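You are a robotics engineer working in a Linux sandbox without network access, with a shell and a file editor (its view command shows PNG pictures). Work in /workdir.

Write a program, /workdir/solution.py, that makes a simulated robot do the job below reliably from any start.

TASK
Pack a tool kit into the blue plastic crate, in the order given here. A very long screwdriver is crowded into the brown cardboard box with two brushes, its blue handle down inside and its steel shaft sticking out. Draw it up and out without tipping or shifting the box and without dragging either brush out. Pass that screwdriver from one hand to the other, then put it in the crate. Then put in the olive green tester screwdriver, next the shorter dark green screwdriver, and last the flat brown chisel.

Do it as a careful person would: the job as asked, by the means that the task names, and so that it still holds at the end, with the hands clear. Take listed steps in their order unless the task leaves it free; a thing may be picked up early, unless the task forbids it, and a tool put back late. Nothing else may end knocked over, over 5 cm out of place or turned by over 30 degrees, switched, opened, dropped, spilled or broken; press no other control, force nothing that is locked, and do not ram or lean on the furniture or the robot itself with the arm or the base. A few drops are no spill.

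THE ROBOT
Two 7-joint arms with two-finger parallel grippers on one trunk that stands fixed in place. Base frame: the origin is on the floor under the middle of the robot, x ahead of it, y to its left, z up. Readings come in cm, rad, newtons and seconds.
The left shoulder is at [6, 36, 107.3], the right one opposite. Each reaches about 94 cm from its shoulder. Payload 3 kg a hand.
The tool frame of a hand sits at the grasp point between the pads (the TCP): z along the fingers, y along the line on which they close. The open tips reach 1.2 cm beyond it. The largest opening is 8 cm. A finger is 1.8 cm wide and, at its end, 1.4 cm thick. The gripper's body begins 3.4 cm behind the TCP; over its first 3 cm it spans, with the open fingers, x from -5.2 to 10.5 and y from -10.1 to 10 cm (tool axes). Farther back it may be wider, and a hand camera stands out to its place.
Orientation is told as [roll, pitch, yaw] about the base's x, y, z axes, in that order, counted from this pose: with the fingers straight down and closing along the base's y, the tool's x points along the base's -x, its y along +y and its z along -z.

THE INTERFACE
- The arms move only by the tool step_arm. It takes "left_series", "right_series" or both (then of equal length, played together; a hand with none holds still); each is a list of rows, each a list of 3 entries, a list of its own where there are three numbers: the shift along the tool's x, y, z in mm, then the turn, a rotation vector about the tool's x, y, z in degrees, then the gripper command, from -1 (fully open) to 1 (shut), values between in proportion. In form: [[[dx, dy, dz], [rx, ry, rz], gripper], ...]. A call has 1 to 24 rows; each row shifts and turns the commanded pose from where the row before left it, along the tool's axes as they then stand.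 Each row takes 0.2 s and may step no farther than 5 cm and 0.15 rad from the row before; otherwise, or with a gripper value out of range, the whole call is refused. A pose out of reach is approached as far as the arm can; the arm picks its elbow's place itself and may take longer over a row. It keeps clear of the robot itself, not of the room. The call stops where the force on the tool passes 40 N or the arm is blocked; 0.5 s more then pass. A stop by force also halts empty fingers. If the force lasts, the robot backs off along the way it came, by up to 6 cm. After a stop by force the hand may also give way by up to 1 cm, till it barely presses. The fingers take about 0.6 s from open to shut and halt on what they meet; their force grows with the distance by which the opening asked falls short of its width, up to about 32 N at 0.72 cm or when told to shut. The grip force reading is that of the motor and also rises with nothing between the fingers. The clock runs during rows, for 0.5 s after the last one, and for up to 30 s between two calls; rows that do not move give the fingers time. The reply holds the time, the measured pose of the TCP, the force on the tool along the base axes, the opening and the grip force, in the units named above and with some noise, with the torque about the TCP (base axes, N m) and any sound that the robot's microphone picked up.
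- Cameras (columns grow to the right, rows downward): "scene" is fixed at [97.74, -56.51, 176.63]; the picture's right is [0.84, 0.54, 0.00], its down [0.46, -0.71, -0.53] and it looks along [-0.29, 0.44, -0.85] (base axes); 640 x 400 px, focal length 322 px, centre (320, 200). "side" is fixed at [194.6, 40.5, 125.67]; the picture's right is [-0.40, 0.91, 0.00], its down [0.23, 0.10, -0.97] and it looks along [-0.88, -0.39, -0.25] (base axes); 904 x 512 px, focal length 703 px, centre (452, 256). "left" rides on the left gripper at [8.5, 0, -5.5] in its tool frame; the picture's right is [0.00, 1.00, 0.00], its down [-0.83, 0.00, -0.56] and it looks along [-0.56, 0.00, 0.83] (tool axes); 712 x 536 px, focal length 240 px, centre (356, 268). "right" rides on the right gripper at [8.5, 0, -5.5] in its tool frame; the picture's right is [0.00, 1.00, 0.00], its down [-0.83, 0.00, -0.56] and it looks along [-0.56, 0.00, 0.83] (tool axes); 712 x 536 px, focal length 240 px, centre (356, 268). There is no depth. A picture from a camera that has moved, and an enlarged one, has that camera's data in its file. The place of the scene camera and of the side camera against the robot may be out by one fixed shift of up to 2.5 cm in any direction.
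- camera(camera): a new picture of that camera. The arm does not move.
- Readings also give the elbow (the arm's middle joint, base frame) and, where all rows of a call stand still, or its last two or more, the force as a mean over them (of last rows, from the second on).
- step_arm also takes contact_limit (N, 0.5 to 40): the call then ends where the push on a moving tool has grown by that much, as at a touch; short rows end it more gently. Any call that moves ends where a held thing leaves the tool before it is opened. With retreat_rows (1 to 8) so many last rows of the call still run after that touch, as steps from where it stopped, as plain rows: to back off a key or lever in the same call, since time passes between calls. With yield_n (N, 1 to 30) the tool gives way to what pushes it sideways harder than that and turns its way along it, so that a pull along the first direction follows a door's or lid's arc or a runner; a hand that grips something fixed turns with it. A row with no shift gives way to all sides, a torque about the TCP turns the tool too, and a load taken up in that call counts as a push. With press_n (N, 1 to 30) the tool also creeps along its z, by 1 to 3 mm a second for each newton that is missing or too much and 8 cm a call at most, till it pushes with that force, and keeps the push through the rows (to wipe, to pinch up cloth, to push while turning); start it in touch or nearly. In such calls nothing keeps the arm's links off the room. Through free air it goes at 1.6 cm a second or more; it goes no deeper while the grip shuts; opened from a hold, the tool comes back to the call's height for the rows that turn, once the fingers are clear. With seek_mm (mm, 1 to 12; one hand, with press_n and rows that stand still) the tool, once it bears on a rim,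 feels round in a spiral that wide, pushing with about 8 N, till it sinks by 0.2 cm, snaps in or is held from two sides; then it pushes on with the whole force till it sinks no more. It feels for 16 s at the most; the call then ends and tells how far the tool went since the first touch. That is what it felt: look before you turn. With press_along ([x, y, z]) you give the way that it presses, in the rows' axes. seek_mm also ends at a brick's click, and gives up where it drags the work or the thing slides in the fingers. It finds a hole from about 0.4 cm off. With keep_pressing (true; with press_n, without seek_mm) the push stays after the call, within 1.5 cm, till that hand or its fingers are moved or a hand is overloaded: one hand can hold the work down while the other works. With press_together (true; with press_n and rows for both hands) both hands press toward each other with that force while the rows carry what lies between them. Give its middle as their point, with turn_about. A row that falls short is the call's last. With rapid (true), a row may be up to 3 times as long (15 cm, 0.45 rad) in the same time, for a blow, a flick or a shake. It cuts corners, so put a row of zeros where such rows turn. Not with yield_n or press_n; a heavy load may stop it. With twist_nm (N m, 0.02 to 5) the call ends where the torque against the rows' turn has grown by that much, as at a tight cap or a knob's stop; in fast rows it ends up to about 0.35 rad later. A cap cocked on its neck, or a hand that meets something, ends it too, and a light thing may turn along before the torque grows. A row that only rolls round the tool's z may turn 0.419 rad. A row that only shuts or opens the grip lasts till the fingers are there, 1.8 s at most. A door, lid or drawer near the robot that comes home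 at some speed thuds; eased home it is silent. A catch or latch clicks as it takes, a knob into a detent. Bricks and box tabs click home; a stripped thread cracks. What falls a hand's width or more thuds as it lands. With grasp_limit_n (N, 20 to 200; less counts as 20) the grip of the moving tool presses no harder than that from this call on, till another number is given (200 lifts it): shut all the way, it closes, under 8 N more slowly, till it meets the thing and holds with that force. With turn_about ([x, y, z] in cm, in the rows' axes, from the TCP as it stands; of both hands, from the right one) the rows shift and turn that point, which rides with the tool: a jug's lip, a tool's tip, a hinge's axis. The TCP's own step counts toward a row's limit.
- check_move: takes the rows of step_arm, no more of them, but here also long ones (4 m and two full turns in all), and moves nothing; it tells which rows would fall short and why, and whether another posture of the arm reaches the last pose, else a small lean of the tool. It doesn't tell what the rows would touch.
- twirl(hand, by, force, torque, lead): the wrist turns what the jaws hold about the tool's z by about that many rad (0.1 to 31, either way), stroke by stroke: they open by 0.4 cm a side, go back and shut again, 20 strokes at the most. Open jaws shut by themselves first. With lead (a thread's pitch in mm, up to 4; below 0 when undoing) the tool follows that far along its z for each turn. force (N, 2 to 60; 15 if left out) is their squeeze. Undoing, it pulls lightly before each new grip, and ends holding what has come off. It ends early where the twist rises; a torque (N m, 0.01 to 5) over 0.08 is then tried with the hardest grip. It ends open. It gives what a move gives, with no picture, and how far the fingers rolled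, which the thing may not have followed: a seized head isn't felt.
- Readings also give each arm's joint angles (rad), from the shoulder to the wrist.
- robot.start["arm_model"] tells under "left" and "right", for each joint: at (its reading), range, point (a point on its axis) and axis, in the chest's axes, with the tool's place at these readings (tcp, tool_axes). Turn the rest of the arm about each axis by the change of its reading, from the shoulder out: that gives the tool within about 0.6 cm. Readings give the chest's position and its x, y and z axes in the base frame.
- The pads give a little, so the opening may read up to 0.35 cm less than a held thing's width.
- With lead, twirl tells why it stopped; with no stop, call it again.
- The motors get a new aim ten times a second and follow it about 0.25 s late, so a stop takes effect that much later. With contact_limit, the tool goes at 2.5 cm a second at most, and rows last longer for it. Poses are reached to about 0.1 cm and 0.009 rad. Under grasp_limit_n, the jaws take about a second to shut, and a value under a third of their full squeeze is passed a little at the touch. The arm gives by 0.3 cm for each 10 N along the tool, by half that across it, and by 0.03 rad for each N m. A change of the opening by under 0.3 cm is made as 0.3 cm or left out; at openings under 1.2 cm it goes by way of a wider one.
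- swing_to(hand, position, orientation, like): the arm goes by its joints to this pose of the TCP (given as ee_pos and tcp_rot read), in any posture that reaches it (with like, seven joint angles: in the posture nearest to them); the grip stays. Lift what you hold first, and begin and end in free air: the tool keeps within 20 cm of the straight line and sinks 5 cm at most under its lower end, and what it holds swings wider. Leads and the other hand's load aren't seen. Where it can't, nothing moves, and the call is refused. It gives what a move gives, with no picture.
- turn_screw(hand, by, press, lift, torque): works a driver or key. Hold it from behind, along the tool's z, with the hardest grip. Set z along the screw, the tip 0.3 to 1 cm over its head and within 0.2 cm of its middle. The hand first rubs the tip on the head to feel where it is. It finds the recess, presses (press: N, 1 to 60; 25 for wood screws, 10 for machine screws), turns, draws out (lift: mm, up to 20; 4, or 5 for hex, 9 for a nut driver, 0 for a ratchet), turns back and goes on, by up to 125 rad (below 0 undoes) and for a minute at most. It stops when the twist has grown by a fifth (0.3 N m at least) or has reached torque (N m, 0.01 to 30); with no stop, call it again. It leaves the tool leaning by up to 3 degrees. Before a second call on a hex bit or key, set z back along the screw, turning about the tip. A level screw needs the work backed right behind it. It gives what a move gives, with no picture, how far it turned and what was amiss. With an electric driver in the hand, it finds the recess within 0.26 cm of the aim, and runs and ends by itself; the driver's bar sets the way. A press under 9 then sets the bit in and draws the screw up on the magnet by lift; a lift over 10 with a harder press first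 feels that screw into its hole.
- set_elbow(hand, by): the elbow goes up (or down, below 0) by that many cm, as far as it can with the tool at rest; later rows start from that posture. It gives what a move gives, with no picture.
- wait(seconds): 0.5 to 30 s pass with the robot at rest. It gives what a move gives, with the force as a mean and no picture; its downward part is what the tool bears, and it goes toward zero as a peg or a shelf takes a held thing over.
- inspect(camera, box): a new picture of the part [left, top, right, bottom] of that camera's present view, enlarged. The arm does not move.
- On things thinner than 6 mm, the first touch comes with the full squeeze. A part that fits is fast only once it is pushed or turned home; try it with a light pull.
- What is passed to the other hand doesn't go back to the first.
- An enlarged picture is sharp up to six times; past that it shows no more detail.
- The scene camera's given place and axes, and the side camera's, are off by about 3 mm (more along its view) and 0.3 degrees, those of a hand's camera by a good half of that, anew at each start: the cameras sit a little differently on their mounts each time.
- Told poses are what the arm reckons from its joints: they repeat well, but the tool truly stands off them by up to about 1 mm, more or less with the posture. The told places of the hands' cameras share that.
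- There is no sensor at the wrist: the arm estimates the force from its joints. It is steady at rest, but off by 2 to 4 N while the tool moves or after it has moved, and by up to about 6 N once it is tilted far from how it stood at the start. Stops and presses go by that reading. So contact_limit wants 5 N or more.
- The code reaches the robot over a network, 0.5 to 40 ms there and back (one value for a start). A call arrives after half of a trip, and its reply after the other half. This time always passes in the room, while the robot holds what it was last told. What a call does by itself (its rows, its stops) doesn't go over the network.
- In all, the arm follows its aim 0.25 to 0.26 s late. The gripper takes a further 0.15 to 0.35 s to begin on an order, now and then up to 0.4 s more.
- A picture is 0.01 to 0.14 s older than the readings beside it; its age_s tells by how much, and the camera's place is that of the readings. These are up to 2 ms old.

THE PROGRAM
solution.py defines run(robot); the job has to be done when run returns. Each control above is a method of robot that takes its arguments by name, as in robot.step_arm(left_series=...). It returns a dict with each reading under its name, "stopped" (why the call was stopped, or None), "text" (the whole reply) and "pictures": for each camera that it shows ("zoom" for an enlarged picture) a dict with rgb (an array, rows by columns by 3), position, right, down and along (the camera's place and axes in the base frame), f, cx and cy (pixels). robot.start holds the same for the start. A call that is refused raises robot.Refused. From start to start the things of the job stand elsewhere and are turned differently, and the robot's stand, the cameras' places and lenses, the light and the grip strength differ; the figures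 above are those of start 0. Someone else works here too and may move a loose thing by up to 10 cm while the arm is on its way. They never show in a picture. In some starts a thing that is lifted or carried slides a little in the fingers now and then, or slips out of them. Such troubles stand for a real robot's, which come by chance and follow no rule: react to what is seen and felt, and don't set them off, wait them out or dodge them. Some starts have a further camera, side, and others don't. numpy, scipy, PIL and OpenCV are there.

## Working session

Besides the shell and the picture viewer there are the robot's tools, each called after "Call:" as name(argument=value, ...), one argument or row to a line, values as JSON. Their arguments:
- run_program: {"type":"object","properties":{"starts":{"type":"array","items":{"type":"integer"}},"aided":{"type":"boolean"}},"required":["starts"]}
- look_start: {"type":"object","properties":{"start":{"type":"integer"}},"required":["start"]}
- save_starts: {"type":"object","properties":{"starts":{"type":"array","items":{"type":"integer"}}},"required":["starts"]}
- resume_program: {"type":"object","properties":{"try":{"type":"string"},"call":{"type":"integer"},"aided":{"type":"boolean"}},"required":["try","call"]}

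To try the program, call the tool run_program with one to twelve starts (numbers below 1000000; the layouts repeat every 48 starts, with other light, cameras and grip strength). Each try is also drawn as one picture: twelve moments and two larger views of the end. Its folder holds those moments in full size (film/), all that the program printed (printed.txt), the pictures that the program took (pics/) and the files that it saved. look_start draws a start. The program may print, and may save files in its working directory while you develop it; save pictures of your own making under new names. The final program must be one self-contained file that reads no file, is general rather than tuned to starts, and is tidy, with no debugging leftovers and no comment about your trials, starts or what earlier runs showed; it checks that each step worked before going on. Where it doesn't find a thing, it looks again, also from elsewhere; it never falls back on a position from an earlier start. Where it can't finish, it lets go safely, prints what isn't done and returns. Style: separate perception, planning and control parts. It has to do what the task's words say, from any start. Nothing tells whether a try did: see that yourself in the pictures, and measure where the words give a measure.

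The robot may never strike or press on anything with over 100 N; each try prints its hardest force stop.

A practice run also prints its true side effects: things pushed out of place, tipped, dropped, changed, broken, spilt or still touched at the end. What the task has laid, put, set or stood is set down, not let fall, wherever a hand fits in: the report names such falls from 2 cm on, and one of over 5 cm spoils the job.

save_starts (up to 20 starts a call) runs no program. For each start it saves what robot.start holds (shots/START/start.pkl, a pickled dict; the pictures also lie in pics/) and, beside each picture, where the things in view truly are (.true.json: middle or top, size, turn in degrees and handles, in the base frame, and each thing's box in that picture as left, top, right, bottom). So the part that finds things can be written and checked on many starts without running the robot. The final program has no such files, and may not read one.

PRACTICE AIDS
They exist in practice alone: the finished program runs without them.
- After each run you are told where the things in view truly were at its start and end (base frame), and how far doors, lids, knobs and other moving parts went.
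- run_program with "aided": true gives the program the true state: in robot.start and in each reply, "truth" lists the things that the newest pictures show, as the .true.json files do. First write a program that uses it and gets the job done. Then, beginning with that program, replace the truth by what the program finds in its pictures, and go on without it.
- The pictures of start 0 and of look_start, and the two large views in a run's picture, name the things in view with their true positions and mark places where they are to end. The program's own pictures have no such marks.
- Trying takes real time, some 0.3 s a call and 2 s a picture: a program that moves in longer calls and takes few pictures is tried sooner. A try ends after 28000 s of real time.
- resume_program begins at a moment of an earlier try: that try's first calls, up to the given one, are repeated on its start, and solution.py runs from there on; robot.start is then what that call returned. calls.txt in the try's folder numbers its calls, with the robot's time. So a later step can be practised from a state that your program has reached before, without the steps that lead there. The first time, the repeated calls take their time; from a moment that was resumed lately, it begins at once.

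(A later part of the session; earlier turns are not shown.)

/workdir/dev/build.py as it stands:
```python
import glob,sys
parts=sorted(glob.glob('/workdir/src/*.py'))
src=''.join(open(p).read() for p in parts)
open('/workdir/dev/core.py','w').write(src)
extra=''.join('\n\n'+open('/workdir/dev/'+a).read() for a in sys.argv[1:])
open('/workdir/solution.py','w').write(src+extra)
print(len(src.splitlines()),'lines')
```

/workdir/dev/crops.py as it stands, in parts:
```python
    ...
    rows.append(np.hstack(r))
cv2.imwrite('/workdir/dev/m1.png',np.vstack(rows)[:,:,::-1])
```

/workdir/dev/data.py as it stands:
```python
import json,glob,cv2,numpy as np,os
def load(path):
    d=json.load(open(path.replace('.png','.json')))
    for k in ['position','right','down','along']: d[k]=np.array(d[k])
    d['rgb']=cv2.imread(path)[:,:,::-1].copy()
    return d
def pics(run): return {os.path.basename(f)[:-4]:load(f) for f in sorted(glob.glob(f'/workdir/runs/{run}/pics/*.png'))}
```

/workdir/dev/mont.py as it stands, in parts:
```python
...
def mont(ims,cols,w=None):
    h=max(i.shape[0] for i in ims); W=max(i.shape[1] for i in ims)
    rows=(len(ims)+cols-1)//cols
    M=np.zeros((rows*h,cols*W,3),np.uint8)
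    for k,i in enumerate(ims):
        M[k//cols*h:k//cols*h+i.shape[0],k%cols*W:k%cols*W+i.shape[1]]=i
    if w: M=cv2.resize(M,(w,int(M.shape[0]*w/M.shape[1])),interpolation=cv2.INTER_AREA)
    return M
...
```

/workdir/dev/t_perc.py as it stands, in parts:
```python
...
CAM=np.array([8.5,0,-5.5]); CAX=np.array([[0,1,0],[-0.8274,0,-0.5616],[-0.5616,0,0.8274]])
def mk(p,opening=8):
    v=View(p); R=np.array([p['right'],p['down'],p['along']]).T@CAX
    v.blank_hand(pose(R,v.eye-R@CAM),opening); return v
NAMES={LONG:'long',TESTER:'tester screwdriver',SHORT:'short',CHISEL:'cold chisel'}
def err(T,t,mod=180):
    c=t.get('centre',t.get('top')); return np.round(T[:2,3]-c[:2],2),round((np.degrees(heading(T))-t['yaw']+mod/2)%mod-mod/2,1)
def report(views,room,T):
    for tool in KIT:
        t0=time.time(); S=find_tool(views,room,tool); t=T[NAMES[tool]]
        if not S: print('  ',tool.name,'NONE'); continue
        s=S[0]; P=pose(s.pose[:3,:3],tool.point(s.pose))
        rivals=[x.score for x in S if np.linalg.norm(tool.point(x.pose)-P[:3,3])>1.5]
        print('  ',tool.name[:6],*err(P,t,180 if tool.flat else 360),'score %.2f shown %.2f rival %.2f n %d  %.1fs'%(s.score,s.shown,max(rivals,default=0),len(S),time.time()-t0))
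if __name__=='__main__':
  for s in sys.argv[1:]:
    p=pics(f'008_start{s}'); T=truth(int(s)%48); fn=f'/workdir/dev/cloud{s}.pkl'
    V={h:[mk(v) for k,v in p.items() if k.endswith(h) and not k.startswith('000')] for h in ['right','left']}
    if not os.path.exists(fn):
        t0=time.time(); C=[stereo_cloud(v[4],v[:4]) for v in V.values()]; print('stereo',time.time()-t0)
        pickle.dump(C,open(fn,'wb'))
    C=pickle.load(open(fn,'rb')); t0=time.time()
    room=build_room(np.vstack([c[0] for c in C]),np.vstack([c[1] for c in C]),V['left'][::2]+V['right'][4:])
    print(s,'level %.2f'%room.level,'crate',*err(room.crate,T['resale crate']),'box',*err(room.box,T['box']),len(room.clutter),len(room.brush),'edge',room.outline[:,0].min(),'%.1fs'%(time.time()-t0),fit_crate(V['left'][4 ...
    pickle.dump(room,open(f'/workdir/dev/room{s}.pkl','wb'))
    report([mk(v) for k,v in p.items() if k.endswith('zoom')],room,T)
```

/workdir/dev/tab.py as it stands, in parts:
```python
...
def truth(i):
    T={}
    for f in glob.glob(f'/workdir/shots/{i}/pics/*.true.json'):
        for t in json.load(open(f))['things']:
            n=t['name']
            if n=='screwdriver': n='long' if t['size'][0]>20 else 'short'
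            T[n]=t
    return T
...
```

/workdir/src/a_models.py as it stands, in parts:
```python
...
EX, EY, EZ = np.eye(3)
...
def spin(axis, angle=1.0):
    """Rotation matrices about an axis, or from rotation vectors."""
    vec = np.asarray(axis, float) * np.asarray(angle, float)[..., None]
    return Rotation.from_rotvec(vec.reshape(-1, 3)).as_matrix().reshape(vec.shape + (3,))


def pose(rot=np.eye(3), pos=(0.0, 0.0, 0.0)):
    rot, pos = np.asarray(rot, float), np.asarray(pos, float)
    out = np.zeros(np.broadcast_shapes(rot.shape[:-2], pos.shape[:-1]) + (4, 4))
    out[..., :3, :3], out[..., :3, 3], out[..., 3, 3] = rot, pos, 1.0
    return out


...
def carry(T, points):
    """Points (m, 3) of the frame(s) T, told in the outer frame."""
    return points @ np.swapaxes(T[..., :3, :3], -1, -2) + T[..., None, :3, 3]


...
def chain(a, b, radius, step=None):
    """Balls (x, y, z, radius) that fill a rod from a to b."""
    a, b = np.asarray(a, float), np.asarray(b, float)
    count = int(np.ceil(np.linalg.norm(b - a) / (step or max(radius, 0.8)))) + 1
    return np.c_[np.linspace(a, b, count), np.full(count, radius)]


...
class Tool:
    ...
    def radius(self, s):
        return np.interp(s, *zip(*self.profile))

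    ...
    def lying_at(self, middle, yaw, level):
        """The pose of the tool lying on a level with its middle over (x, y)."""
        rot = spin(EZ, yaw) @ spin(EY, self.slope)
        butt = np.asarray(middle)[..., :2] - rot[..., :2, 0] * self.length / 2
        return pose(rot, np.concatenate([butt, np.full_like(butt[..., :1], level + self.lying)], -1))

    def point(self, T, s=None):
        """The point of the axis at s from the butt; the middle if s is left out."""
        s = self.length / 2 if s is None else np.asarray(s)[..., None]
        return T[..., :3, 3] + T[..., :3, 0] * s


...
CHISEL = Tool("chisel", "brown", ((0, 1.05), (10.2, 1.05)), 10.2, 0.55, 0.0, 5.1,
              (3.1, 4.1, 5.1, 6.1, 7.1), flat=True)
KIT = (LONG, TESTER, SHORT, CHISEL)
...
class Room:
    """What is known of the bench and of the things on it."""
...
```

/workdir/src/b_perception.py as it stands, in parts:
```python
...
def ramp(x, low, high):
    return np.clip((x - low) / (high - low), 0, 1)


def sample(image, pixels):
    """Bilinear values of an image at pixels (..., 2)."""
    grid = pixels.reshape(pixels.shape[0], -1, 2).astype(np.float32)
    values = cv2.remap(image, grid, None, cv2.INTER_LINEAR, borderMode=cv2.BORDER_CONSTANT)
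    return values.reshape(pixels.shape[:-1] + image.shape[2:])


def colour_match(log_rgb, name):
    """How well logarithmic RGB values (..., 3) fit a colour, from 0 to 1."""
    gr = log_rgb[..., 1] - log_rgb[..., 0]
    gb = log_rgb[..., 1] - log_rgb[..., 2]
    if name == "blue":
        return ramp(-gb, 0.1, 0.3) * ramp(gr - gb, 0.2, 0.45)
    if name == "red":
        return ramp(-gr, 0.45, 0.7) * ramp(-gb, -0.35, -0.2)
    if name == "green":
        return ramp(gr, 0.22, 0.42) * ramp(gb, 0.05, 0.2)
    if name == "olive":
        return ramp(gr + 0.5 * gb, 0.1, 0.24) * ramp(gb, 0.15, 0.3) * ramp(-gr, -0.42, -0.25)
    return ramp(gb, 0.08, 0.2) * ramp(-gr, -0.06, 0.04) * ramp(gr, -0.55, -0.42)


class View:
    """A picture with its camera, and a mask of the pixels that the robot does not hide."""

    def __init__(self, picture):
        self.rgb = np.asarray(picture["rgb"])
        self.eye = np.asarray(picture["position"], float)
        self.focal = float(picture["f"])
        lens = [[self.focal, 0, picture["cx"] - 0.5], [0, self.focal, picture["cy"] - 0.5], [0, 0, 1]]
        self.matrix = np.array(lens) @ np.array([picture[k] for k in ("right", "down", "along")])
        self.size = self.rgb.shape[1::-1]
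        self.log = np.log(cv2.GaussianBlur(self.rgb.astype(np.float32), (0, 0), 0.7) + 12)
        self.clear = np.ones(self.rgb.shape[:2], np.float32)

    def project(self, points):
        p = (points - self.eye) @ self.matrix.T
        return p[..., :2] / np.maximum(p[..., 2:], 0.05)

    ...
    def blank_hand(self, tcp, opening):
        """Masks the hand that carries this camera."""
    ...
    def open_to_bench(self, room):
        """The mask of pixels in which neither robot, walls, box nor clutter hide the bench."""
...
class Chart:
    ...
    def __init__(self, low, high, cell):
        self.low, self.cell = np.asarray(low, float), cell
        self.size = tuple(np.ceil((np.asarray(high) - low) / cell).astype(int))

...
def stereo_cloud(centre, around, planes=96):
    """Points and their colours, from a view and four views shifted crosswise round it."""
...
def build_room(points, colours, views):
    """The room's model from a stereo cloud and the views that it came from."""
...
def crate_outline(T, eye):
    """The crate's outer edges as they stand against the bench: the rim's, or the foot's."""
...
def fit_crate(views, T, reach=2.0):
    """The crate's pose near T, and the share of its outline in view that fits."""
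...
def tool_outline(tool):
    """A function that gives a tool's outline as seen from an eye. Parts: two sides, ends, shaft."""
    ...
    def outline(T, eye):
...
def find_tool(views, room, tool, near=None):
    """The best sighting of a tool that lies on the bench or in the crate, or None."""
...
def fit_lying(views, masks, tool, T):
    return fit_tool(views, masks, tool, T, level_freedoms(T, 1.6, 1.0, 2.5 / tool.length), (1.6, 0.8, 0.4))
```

```bash
cd /workdir && cat > dev/t_col.py <<'E'
import sys,glob,os
sys.path.insert(0,'/workdir/dev')
from t_perc import *
D={}
def add(k,v): D.setdefault(k,[]).append(v)
def gg(l): return np.stack([2*l[...,1]-l[...,0]-l[...,2],l[...,2]-l[...,0],l[...,1]],-1)
def neutral(v):
    g=gg(v.log[::4,::4][v.clear[::4,::4]>0]); c=np.array([0.05,-0.2])
    for r in (0.25,0.15,0.12,0.12):
        c=np.median(g[np.linalg.norm(g[:,:2]-c,axis=1)<r,:2],0)
    return np.r_[c,0]
for run in sorted(glob.glob('/workdir/runs/00[78]_*')):
    s=int(run.split('start')[1]); T=truth(s%48); p=pics(os.path.basename(run))
    for k,q in p.items():
        if not k.endswith('zoom'): continue
        v=mk(q); h='left' if v.eye[1]>0 else 'right'
        ref=neutral(mk(p['000_'+h])); add('ref',ref); add('zoomref-ref',neutral(v)-ref)
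        for tool in KIT:
            t=T[NAMES[tool]]; P=tool.lying_at(np.array(t['centre'][:2]),np.radians(t['yaw']),75.)
            S=fit_lying([v],[v.clear],tool,P)
            if np.linalg.norm(S.pose-P)<1: P=S.pose
            pts=np.vstack([tool.point(P,np.linspace(.15,.7,12)*tool.handle)+P[:3,1]*k*tool.radius(2) for k in (-.5,0,.5)])
            px=v.project(pts)
            if (sample(v.clear,px)<0.99).any(): continue
            g=gg(sample(v.log,px))-ref
            add(tool.name,np.median(g,0)); add(tool.name+' p20',np.percentile(g,20,axis=0)); add(tool.name+' p80',np.percentile(g,80,axis=0))
        g=gg(v.log[::4,::4][v.clear[::4,::4]>0])-ref
        sel=(g[:,1]<0.2)&(g[:,0]>-0.2); add('bg p99',np.percentile(g[sel],98,axis=0))
        sel=(g[:,1]>0.3)
        if sel.sum()>2000: add('crate',np.median(g[sel],0))
    for k,q in p.items():
        if k.endswith('right') and k[:3]!='000':
            v=mk(q); g=gg(v.log[::2,::2][v.clear[::2,::2]>0])-neutral(mk(p['000_right'])); sel=g[:,0]<-0.25; add('red',np.median(g[sel],0)); break
for k,v in sorted(D.items()):
    v=np.array(v); print('%-24s'%k,len(v),*['%s %s'%(n,np.round(np.percentile(v[:,i],[0,10,50,90,100]),2)) for i,n in enumerate(['green','blue'])])
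E
python3 dev/t_col.py
```

```text
bg p99                   36 green [0.03 0.04 0.06 0.1  0.13] blue [0.03 0.05 0.09 0.13 0.15]
chisel                   24 green [0.04 0.04 0.05 0.06 0.07] blue [-0.4  -0.29 -0.23 -0.18 -0.14]
chisel p20               24 green [0.02 0.03 0.04 0.05 0.06] blue [-0.42 -0.31 -0.24 -0.19 -0.15]
chisel p80               24 green [0.05 0.05 0.06 0.07 0.08] blue [-0.31 -0.28 -0.22 -0.18 -0.13]
crate                    16 green [-0.26 -0.25 -0.23 -0.22 -0.21] blue [0.56 0.59 0.65 0.76 0.79]
long screwdriver         32 green [-0.32 -0.3  -0.29 -0.24 -0.22] blue [0.9  0.98 1.09 1.23 1.33]
long screwdriver p20     32 green [-0.33 -0.33 -0.31 -0.28 -0.26] blue [0.8  0.88 0.96 1.05 1.14]
long screwdriver p80     32 green [-0.29 -0.28 -0.24 -0.19 -0.15] blue [1.02 1.1  1.24 1.35 1.43]
red                      18 green [-0.77 -0.58 -0.31 -0.28 -0.28] blue [-0.87 -0.57  0.73  0.79  0.83]
ref                      36 green [0.01 0.03 0.05 0.09 0.11] blue [-0.35 -0.31 -0.22 -0.15 -0.09]
short screwdriver        36 green [0.3  0.36 0.46 0.57 0.58] blue [0.17 0.21 0.25 0.29 0.32]
short screwdriver p20    36 green [0.13 0.25 0.36 0.47 0.5 ] blue [0.08 0.17 0.22 0.25 0.26]
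short screwdriver p80    36 green [0.45 0.51 0.6  0.68 0.74] blue [0.23 0.24 0.29 0.33 0.39]
tester screwdriver       33 green [0.21 0.22 0.32 0.43 0.46] blue [-0.19 -0.14 -0.06  0.02  0.05]
tester screwdriver p20   33 green [0.09 0.16 0.21 0.34 0.4 ] blue [-0.24 -0.19 -0.13 -0.07 -0.01]
tester screwdriver p80   33 green [0.3  0.33 0.43 0.5  0.54] blue [-0.11 -0.08  0.02  0.09  0.11]
zoomref-ref              36 green [-0.    0.    0.01  0.01  0.02] blue [-0.12 -0.07 -0.02 -0.    0.06]
```

```bash
cd /workdir && python3 - <<'E'
import re
s=open('src/b_perception.py').read()
a=s.index('def colour_match'); b=s.index('class View:')
s=s[:a]+'''def chroma(log_rgb):
    """Green against magenta, and blue against red, of logarithmic RGB values (..., 3)."""
    r, g, b = np.moveaxis(log_rgb, -1, 0)
    return 2 * g - r - b, b - r


def colour_match(log_rgb, name):
    """How well white-balanced logarithmic RGB values fit a colour, from 0 to 1."""
    green, blue = chroma(log_rgb)
    if name == "blue":
        return ramp(blue, 0.22, 0.45) * ramp(green, 0.05, -0.08)
    if name == "red":
        return ramp(green, -0.15, -0.35) * ramp(blue, -0.15, -0.35)
    if name == "green":
        return ramp(green, 0.08, 0.24) * ramp(blue, 0.05, 0.17)
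    if name == "olive":
        return ramp(green, 0.08, 0.2) * ramp(blue, 0.19, 0.07)
    return ramp(green, -0.06, 0.0) * ramp(green, 0.2, 0.12) * ramp(blue, 0.02, -0.08)


def colour_cast(view):
    """A camera's tint, taken from the grey surfaces that fill most of a wide view."""
    tints = np.c_[chroma(view.log[::4, ::4][view.clear[::4, ::4] > 0])]
    grey = np.array([0.05, -0.2])
    for radius in (0.35, 0.25, 0.15, 0.12, 0.12):
        distances = np.linalg.norm(tints - grey, axis=1)
        grey = np.median(tints[distances <= max(radius, np.percentile(distances, 5))], axis=0)
    return np.array([-grey[1], grey[0], grey[1]], np.float32) / 2


'''+s[b:]
s=s.replace("def __init__(self, picture):","def __init__(self, picture, cast=0.0):").replace("(0, 0), 0.7) + 12)\n","(0, 0), 0.7) + 12) - cast\n")
open('src/b_perception.py','w').write(s)
t=open('dev/t_perc.py').read()
a=t.index("def mk"); b=t.index("NAMES=")
t=t[:a]+'''def mk(p,opening=8,cast=0.):
    v=View(p,cast); R=np.array([p['right'],p['down'],p['along']]).T@CAX
    v.blank_hand(pose(R,v.eye-R@CAM),opening); return v
def mkall(p):
    casts={h:colour_cast(mk(p['000_'+h])) for h in ['left','right']}
    return {k:mk(v,8,casts['left' if v['position'][1]>0 else 'right']) for k,v in p.items() if k[:3]!='000'}
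def true_room(T):
    c=T['resale crate']; b=T['box']
    box=pose(spin(EZ,np.radians(b['yaw'])),(*b['centre'][:2],75))
    pts=np.vstack([chain((-20.3,y,z),(8,y,z),0.5)[:,:3] for y in (-1,0,1) for z in (16,17,18)]+[chain((-14.2,y,z+21),(-5,y,z+11),0.5)[:,:3] for y in (3.5,4.5,5.5) for z in (-1,0,1)])
    ex=T['long']['centre'][0]; edge=53 if ex>79.5 else 48 if ex>73 else 43
    return Room(75.,np.array([[edge,-80],[125,-80],[125,50],[edge,50.]]),pose(spin(EZ,np.radians(c['yaw'])),(*c['top'][:2],75)),box,carry(box,pts),np.empty((0,3)))
'''+t[b:]
a=t.index("if __name__")
t=t[:a]+'''if __name__=='__main__':
  for s in sys.argv[1:]:
    T=truth(int(s)%48); fn=f'/workdir/dev/cloud{s}.pkl'
    if os.path.exists(f'/workdir/runs/007_start{s}'):
        p=mkall(pics(f'007_start{s}')); print(s); report([v for k,v in p.items() if k.endswith('zoom')],true_room(T),T); continue
    p=mkall(pics(f'008_start{s}'))
    V={h:[v for k,v in p.items() if k.endswith(h)] for h in ['right','left']}
    if not os.path.exists(fn):
        t0=time.time(); C=[stereo_cloud(v[4],v[:4]) for v in V.values()]; print('stereo',time.time()-t0)
        pickle.dump(C,open(fn,'wb'))
    C=pickle.load(open(fn,'rb')); t0=time.time()
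    room=build_room(np.vstack([c[0] for c in C]),np.vstack([c[1] for c in C]),V['left'][::2]+V['right'][4:])
    print(s,'level %.2f'%room.level,'crate',*err(room.crate,T['resale crate']),'box',*err(room.box,T['box']),len(room.clutter),len(room.brush),'edge',room.outline[:,0].min(),'%.1fs'%(time.time()-t0),fit_crate(V['left'][4:],room.crate)[1])
    pickle.dump(room,open(f'/workdir/dev/room{s}.pkl','wb'))
    report([v for k,v in p.items() if k.endswith('zoom')],room,T)
'''
open('dev/t_perc.py','w').write(t)
E
rm dev/cloud*.pkl; python3 dev/build.py; export OMP_NUM_THREADS=1 OPENBLAS_NUM_THREADS=1; python3 dev/t_perc.py 162 164 170 180 181 150 > /tmp/a & python3 dev/t_perc.py 99 100 102 114 116 118 122 123 130 132 133 140 > /tmp/b; wait; grep -v stereo /tmp/a; cat /tmp/b
```

```text
751 lines
162 level 75.32 crate [-0.27 -0.3 ] -0.1 box [-0.5  0.1] 0.5 18653 2098 edge 52.0 9.7s 1.0
   long s [ 3.56 61.01] -105.3 score 0.25 shown 0.85 rival 0.20 n 5  0.3s
   tester [ 0.19 -0.06] -0.6 score 0.68 shown 1.00 rival 0.31 n 2  0.2s
   short  [ 0.22 -0.07] 0.1 score 0.72 shown 1.00 rival 0.33 n 2  0.2s
   chisel [0.07 0.06] 0.5 score 0.66 shown 1.00 rival 0.40 n 3  9.4s
164 level 74.96 crate [ 0.44 -0.21] -0.3 box [0.05 0.75] 2.5 30408 3502 edge 42.0 10.9s 0.5
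   long s [-23.98  45.1 ] -0.2 score 0.28 shown 0.61 rival 0.22 n 5  0.5s
   tester [0.24 0.36] 0.9 score 0.53 shown 1.00 rival 0.29 n 2  0.2s
   short  [-0.25  0.04] -0.3 score 0.55 shown 1.00 rival 0.29 n 2  0.2s
   chisel [0.53 0.55] 0.3 score 0.70 shown 1.00 rival 0.02 n 3  9.9s
170 level 74.88 crate [0.21 0.15] 0.1 box [-0.25 -0.2 ] -1.5 22934 3315 edge 42.0 8.7s 0.9487179487179487
   long s [-0.07  0.29] 0.2 score 0.56 shown 0.93 rival 0.32 n 4  0.3s
   tester [-0.11  0.11] -0.9 score 0.47 shown 1.00 rival 0.40 n 4  0.2s
   short  [ 0.04 -0.03] 3.1 score 0.48 shown 1.00 rival 0.24 n 4  0.2s
   chisel [-0.08 -0.28] -0.2 score 0.67 shown 1.00 rival 0.34 n 3  9.5s
180 level 74.54 crate [0.1  0.19] -0.1 box [-0.25  0.25] -2.0 20959 3248 edge 46.0 9.3s 0.8717948717948718
   long s [ 0.14 -0.51] -0.1 score 0.40 shown 0.68 rival 0.16 n 4  0.4s
   tester [-0.17  0.3 ] 0.8 score 0.60 shown 1.00 rival 0.33 n 4  0.3s
   short  [ 0.1  -0.09] 0.4 score 0.61 shown 1.00 rival 0.32 n 2  0.2s
   chisel [0.04 0.12] -1.0 score 0.69 shown 1.00 rival 0.35 n 3  11.1s
181 level 74.92 crate [-0.28 -0.23] 0.3 box [-0.3   0.45] 1.5 20091 5904 edge 49.0 9.9s 1.0
   long s [-2.7  27.67] -169.8 score 0.23 shown 0.74 rival 0.22 n 4  0.3s
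   tester [-0.21 -0.16] -0.5 score 0.59 shown 1.00 rival 0.26 n 2  0.2s
   short  [ 0.31 -0.14] 0.3 score 0.42 shown 1.00 rival 0.25 n 2  0.2s
   chisel [-0.39  0.07] 0.9 score 0.59 shown 1.00 rival 0.44 n 4  9.2s
150 level 74.59 crate [-0.21 -0.09] 0.5 box [-0.5  0.1] 1.5 14857 631 edge 52.0 10.8s 0.5
   long s [0.08 0.23] -0.2 score 0.74 shown 0.75 rival 0.13 n 2  0.2s
   tester [0.09 0.17] -0.9 score 0.59 shown 1.00 rival 0.33 n 4  0.3s
   short  [ 0.04 -0.02] -0.9 score 0.83 shown 1.00 rival 0.33 n 2  0.2s
   chisel [-0.02  0.03] 1.0 score 0.52 shown 1.00 rival 0.20 n 3  9.3s
99
   long s [0.32 0.09] 0.6 score 0.57 shown 0.92 rival 0.27 n 3  0.3s
   tester [ 0.1  -0.09] 0.4 score 0.64 shown 1.00 rival 0.33 n 4  0.2s
   short  [ 0.3  -0.17] 0.2 score 0.61 shown 1.00 rival 0.40 n 2  0.2s
   chisel [ 0.26 -0.14] 1.0 score 0.68 shown 1.00 rival 0.25 n 3  11.4s
100
   long s [0.18 0.15] -0.2 score 0.59 shown 1.00 rival 0.32 n 4  0.3s
   tester [ 0.03 -0.46] -0.9 score 0.49 shown 1.00 rival 0.30 n 2  0.2s
   short  [0.23 0.07] 0.6 score 0.49 shown 1.00 rival 0.31 n 4  0.3s
   chisel [0.09 0.06] -0.4 score 0.51 shown 1.00 rival 0.37 n 2  8.7s
102
   long s [-0.14  0.3 ] -0.3 score 0.60 shown 1.00 rival 0.32 n 4  0.3s
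   tester [ 0.48 -0.07] -0.0 score 0.74 shown 1.00 rival 0.38 n 8  0.4s
   short  [-0.08  0.19] 0.1 score 0.64 shown 1.00 rival 0.28 n 3  0.2s
   chisel [18.41  1.63] -73.1 score 0.45 shown 1.00 rival 0.29 n 3  10.1s
114
   long s [-0.07  0.13] 0.2 score 0.78 shown 0.92 rival 0.26 n 4  0.2s
   tester [-0.08 -0.01] -0.7 score 0.66 shown 1.00 rival 0.29 n 2  0.1s
   short  [ 0.01 -0.03] -0.2 score 0.68 shown 1.00 rival 0.32 n 2  0.1s
   chisel [-0.07 -0.01] 0.3 score 0.69 shown 1.00 rival 0.19 n 3  8.8s
116
   long s [0.1  0.26] 0.0 score 0.63 shown 1.00 rival 0.24 n 3  0.3s
   tester [ 0.22 -0.24] 0.6 score 0.51 shown 1.00 rival 0.24 n 2  0.2s
   short  [-0.25 -0.24] 0.2 score 0.55 shown 1.00 rival 0.30 n 2  0.2s
   chisel [0.38 0.32] 0.1 score 0.64 shown 1.00 rival 0.53 n 2  10.6s
118
   long s [0.08 0.18] -0.2 score 0.67 shown 1.00 rival 0.25 n 2  0.3s
   tester [-0.15  0.29] -0.1 score 0.62 shown 1.00 rival 0.32 n 4  0.3s
   short  [-0.01  0.28] -0.0 score 0.72 shown 1.00 rival 0.34 n 2  0.2s
   chisel [-0.3   0.13] 0.8 score 0.62 shown 1.00 rival 0.32 n 2  10.6s
122
   long s [0.12 0.52] 0.3 score 0.80 shown 0.93 rival 0.34 n 3  0.2s
   tester [ 0.01 -0.12] -0.8 score 0.58 shown 1.00 rival 0.43 n 4  0.2s
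   short  [0.11 0.21] 0.6 score 0.63 shown 1.00 rival 0.30 n 2  0.2s
   chisel [0.07 0.03] 0.3 score 0.76 shown 1.00 rival 0.54 n 3  9.1s
123
   long s [0.17 0.19] 0.2 score 0.81 shown 1.00 rival 0.28 n 4  0.3s
   tester [-0.03 -0.11] -0.7 score 0.76 shown 1.00 rival 0.54 n 2  0.2s
   short  [-0.1  -0.08] 0.6 score 0.64 shown 1.00 rival 0.28 n 2  0.1s
   chisel [ 0.11 -0.07] -0.5 score 0.50 shown 1.00 rival 0.32 n 5  8.9s
130
   long s [-0.08  0.04] -0.3 score 0.71 shown 1.00 rival 0.28 n 2  0.2s
   tester [-0.09  0.1 ] 0.1 score 0.58 shown 1.00 rival 0.25 n 4  0.3s
   short  [-0.07  0.13] 0.9 score 0.56 shown 1.00 rival 0.37 n 3  0.2s
   chisel [-0.01  0.05] -0.4 score 0.73 shown 1.00 rival 0.54 n 2  10.0s
132
   long s [-0.32  0.61] -0.4 score 0.56 shown 0.99 rival 0.30 n 2  0.2s
   tester [ 0.23 -0.04] -0.3 score 0.64 shown 1.00 rival 0.29 n 6  0.4s
   short  [0.16 0.02] -0.3 score 0.65 shown 1.00 rival 0.33 n 2  0.3s
   chisel [0.02 0.08] -0.5 score 0.75 shown 1.00 rival 0.19 n 3  10.7s
133
   long s [-0.13  0.38] -0.6 score 0.69 shown 0.72 rival 0.33 n 4  0.3s
   tester [-0.3   0.27] 0.2 score 0.50 shown 1.00 rival 0.35 n 4  0.2s
   short  [-0.15  0.3 ] 0.3 score 0.54 shown 1.00 rival 0.26 n 2  0.1s
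   chisel [-0.23  0.15] 1.0 score 0.70 shown 1.00 rival 0.29 n 2  10.2s
140
   long s [0.   0.18] 0.5 score 0.74 shown 1.00 rival 0.43 n 5  0.4s
   tester [-0.04  0.02] 0.8 score 0.75 shown 1.00 rival 0.36 n 4  0.3s
   short  [-0.04  0.15] 0.8 score 0.66 shown 1.00 rival 0.36 n 2  0.2s
   chisel [0.04 0.32] 0.5 score 0.61 shown 1.00 rival 0.22 n 5  10.8s
```

```bash
cd /workdir && cat > dev/draw.py <<'E'
import cv2,numpy as np
def dots(im,view,pts,col,r=1):
    for u,v in view.project(pts):
        if 0<=u<im.shape[1] and 0<=v<im.shape[0]: cv2.circle(im,(int(round(u)),int(round(v))),r,col,-1)
def shade(view,mask): 
    im=view.rgb[:,:,::-1].copy(); im[mask<0.5]=im[mask<0.5]//2+np.array([60,0,60],np.uint8); return im
E
cat > /tmp/d.py <<'E'
import sys; sys.path.insert(0,'/workdir/dev')
from t_perc import *; from draw import *; from mont import mont
ims=[]
for s in [164,150,181]:
    p=mkall(pics(f'008_start{s}')); room=pickle.load(open(f'/workdir/dev/room{s}.pkl','rb')); T=true_room(truth(s%48)).crate
    v=[v for k,v in p.items() if k.endswith('left')][4]; im=shade(v,v.clear); dots(im,v,crate_outline(T,v.eye)[0],(0,255,255)); ims.append(cv2.resize(im[20:400,280:700],None,fx=1.5,fy=1.5))
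for s in [102,116,130]:
    p=mkall(pics(f'007_start{s}')); room=true_room(truth(s%48)); V=[v for k,v in p.items() if k.endswith('zoom')]
    S=find_tool(V,room,CHISEL); v=V[0]; im=shade(v,v.open_to_bench(room))
    for x in S: dots(im,v,tool_outline(CHISEL)(x.pose,v.eye)[0],(0,255,255)); cv2.putText(im,'%.2f'%x.score,tuple(int(a) for a in v.project(x.pose[:3,3])),0,0.5,(0,255,0))
    ims.append(im[:,:640])
cv2.imwrite('/workdir/dev/m1.png',mont(ims,3))
E
python3 /tmp/d.py
```

```text
(no output)
```

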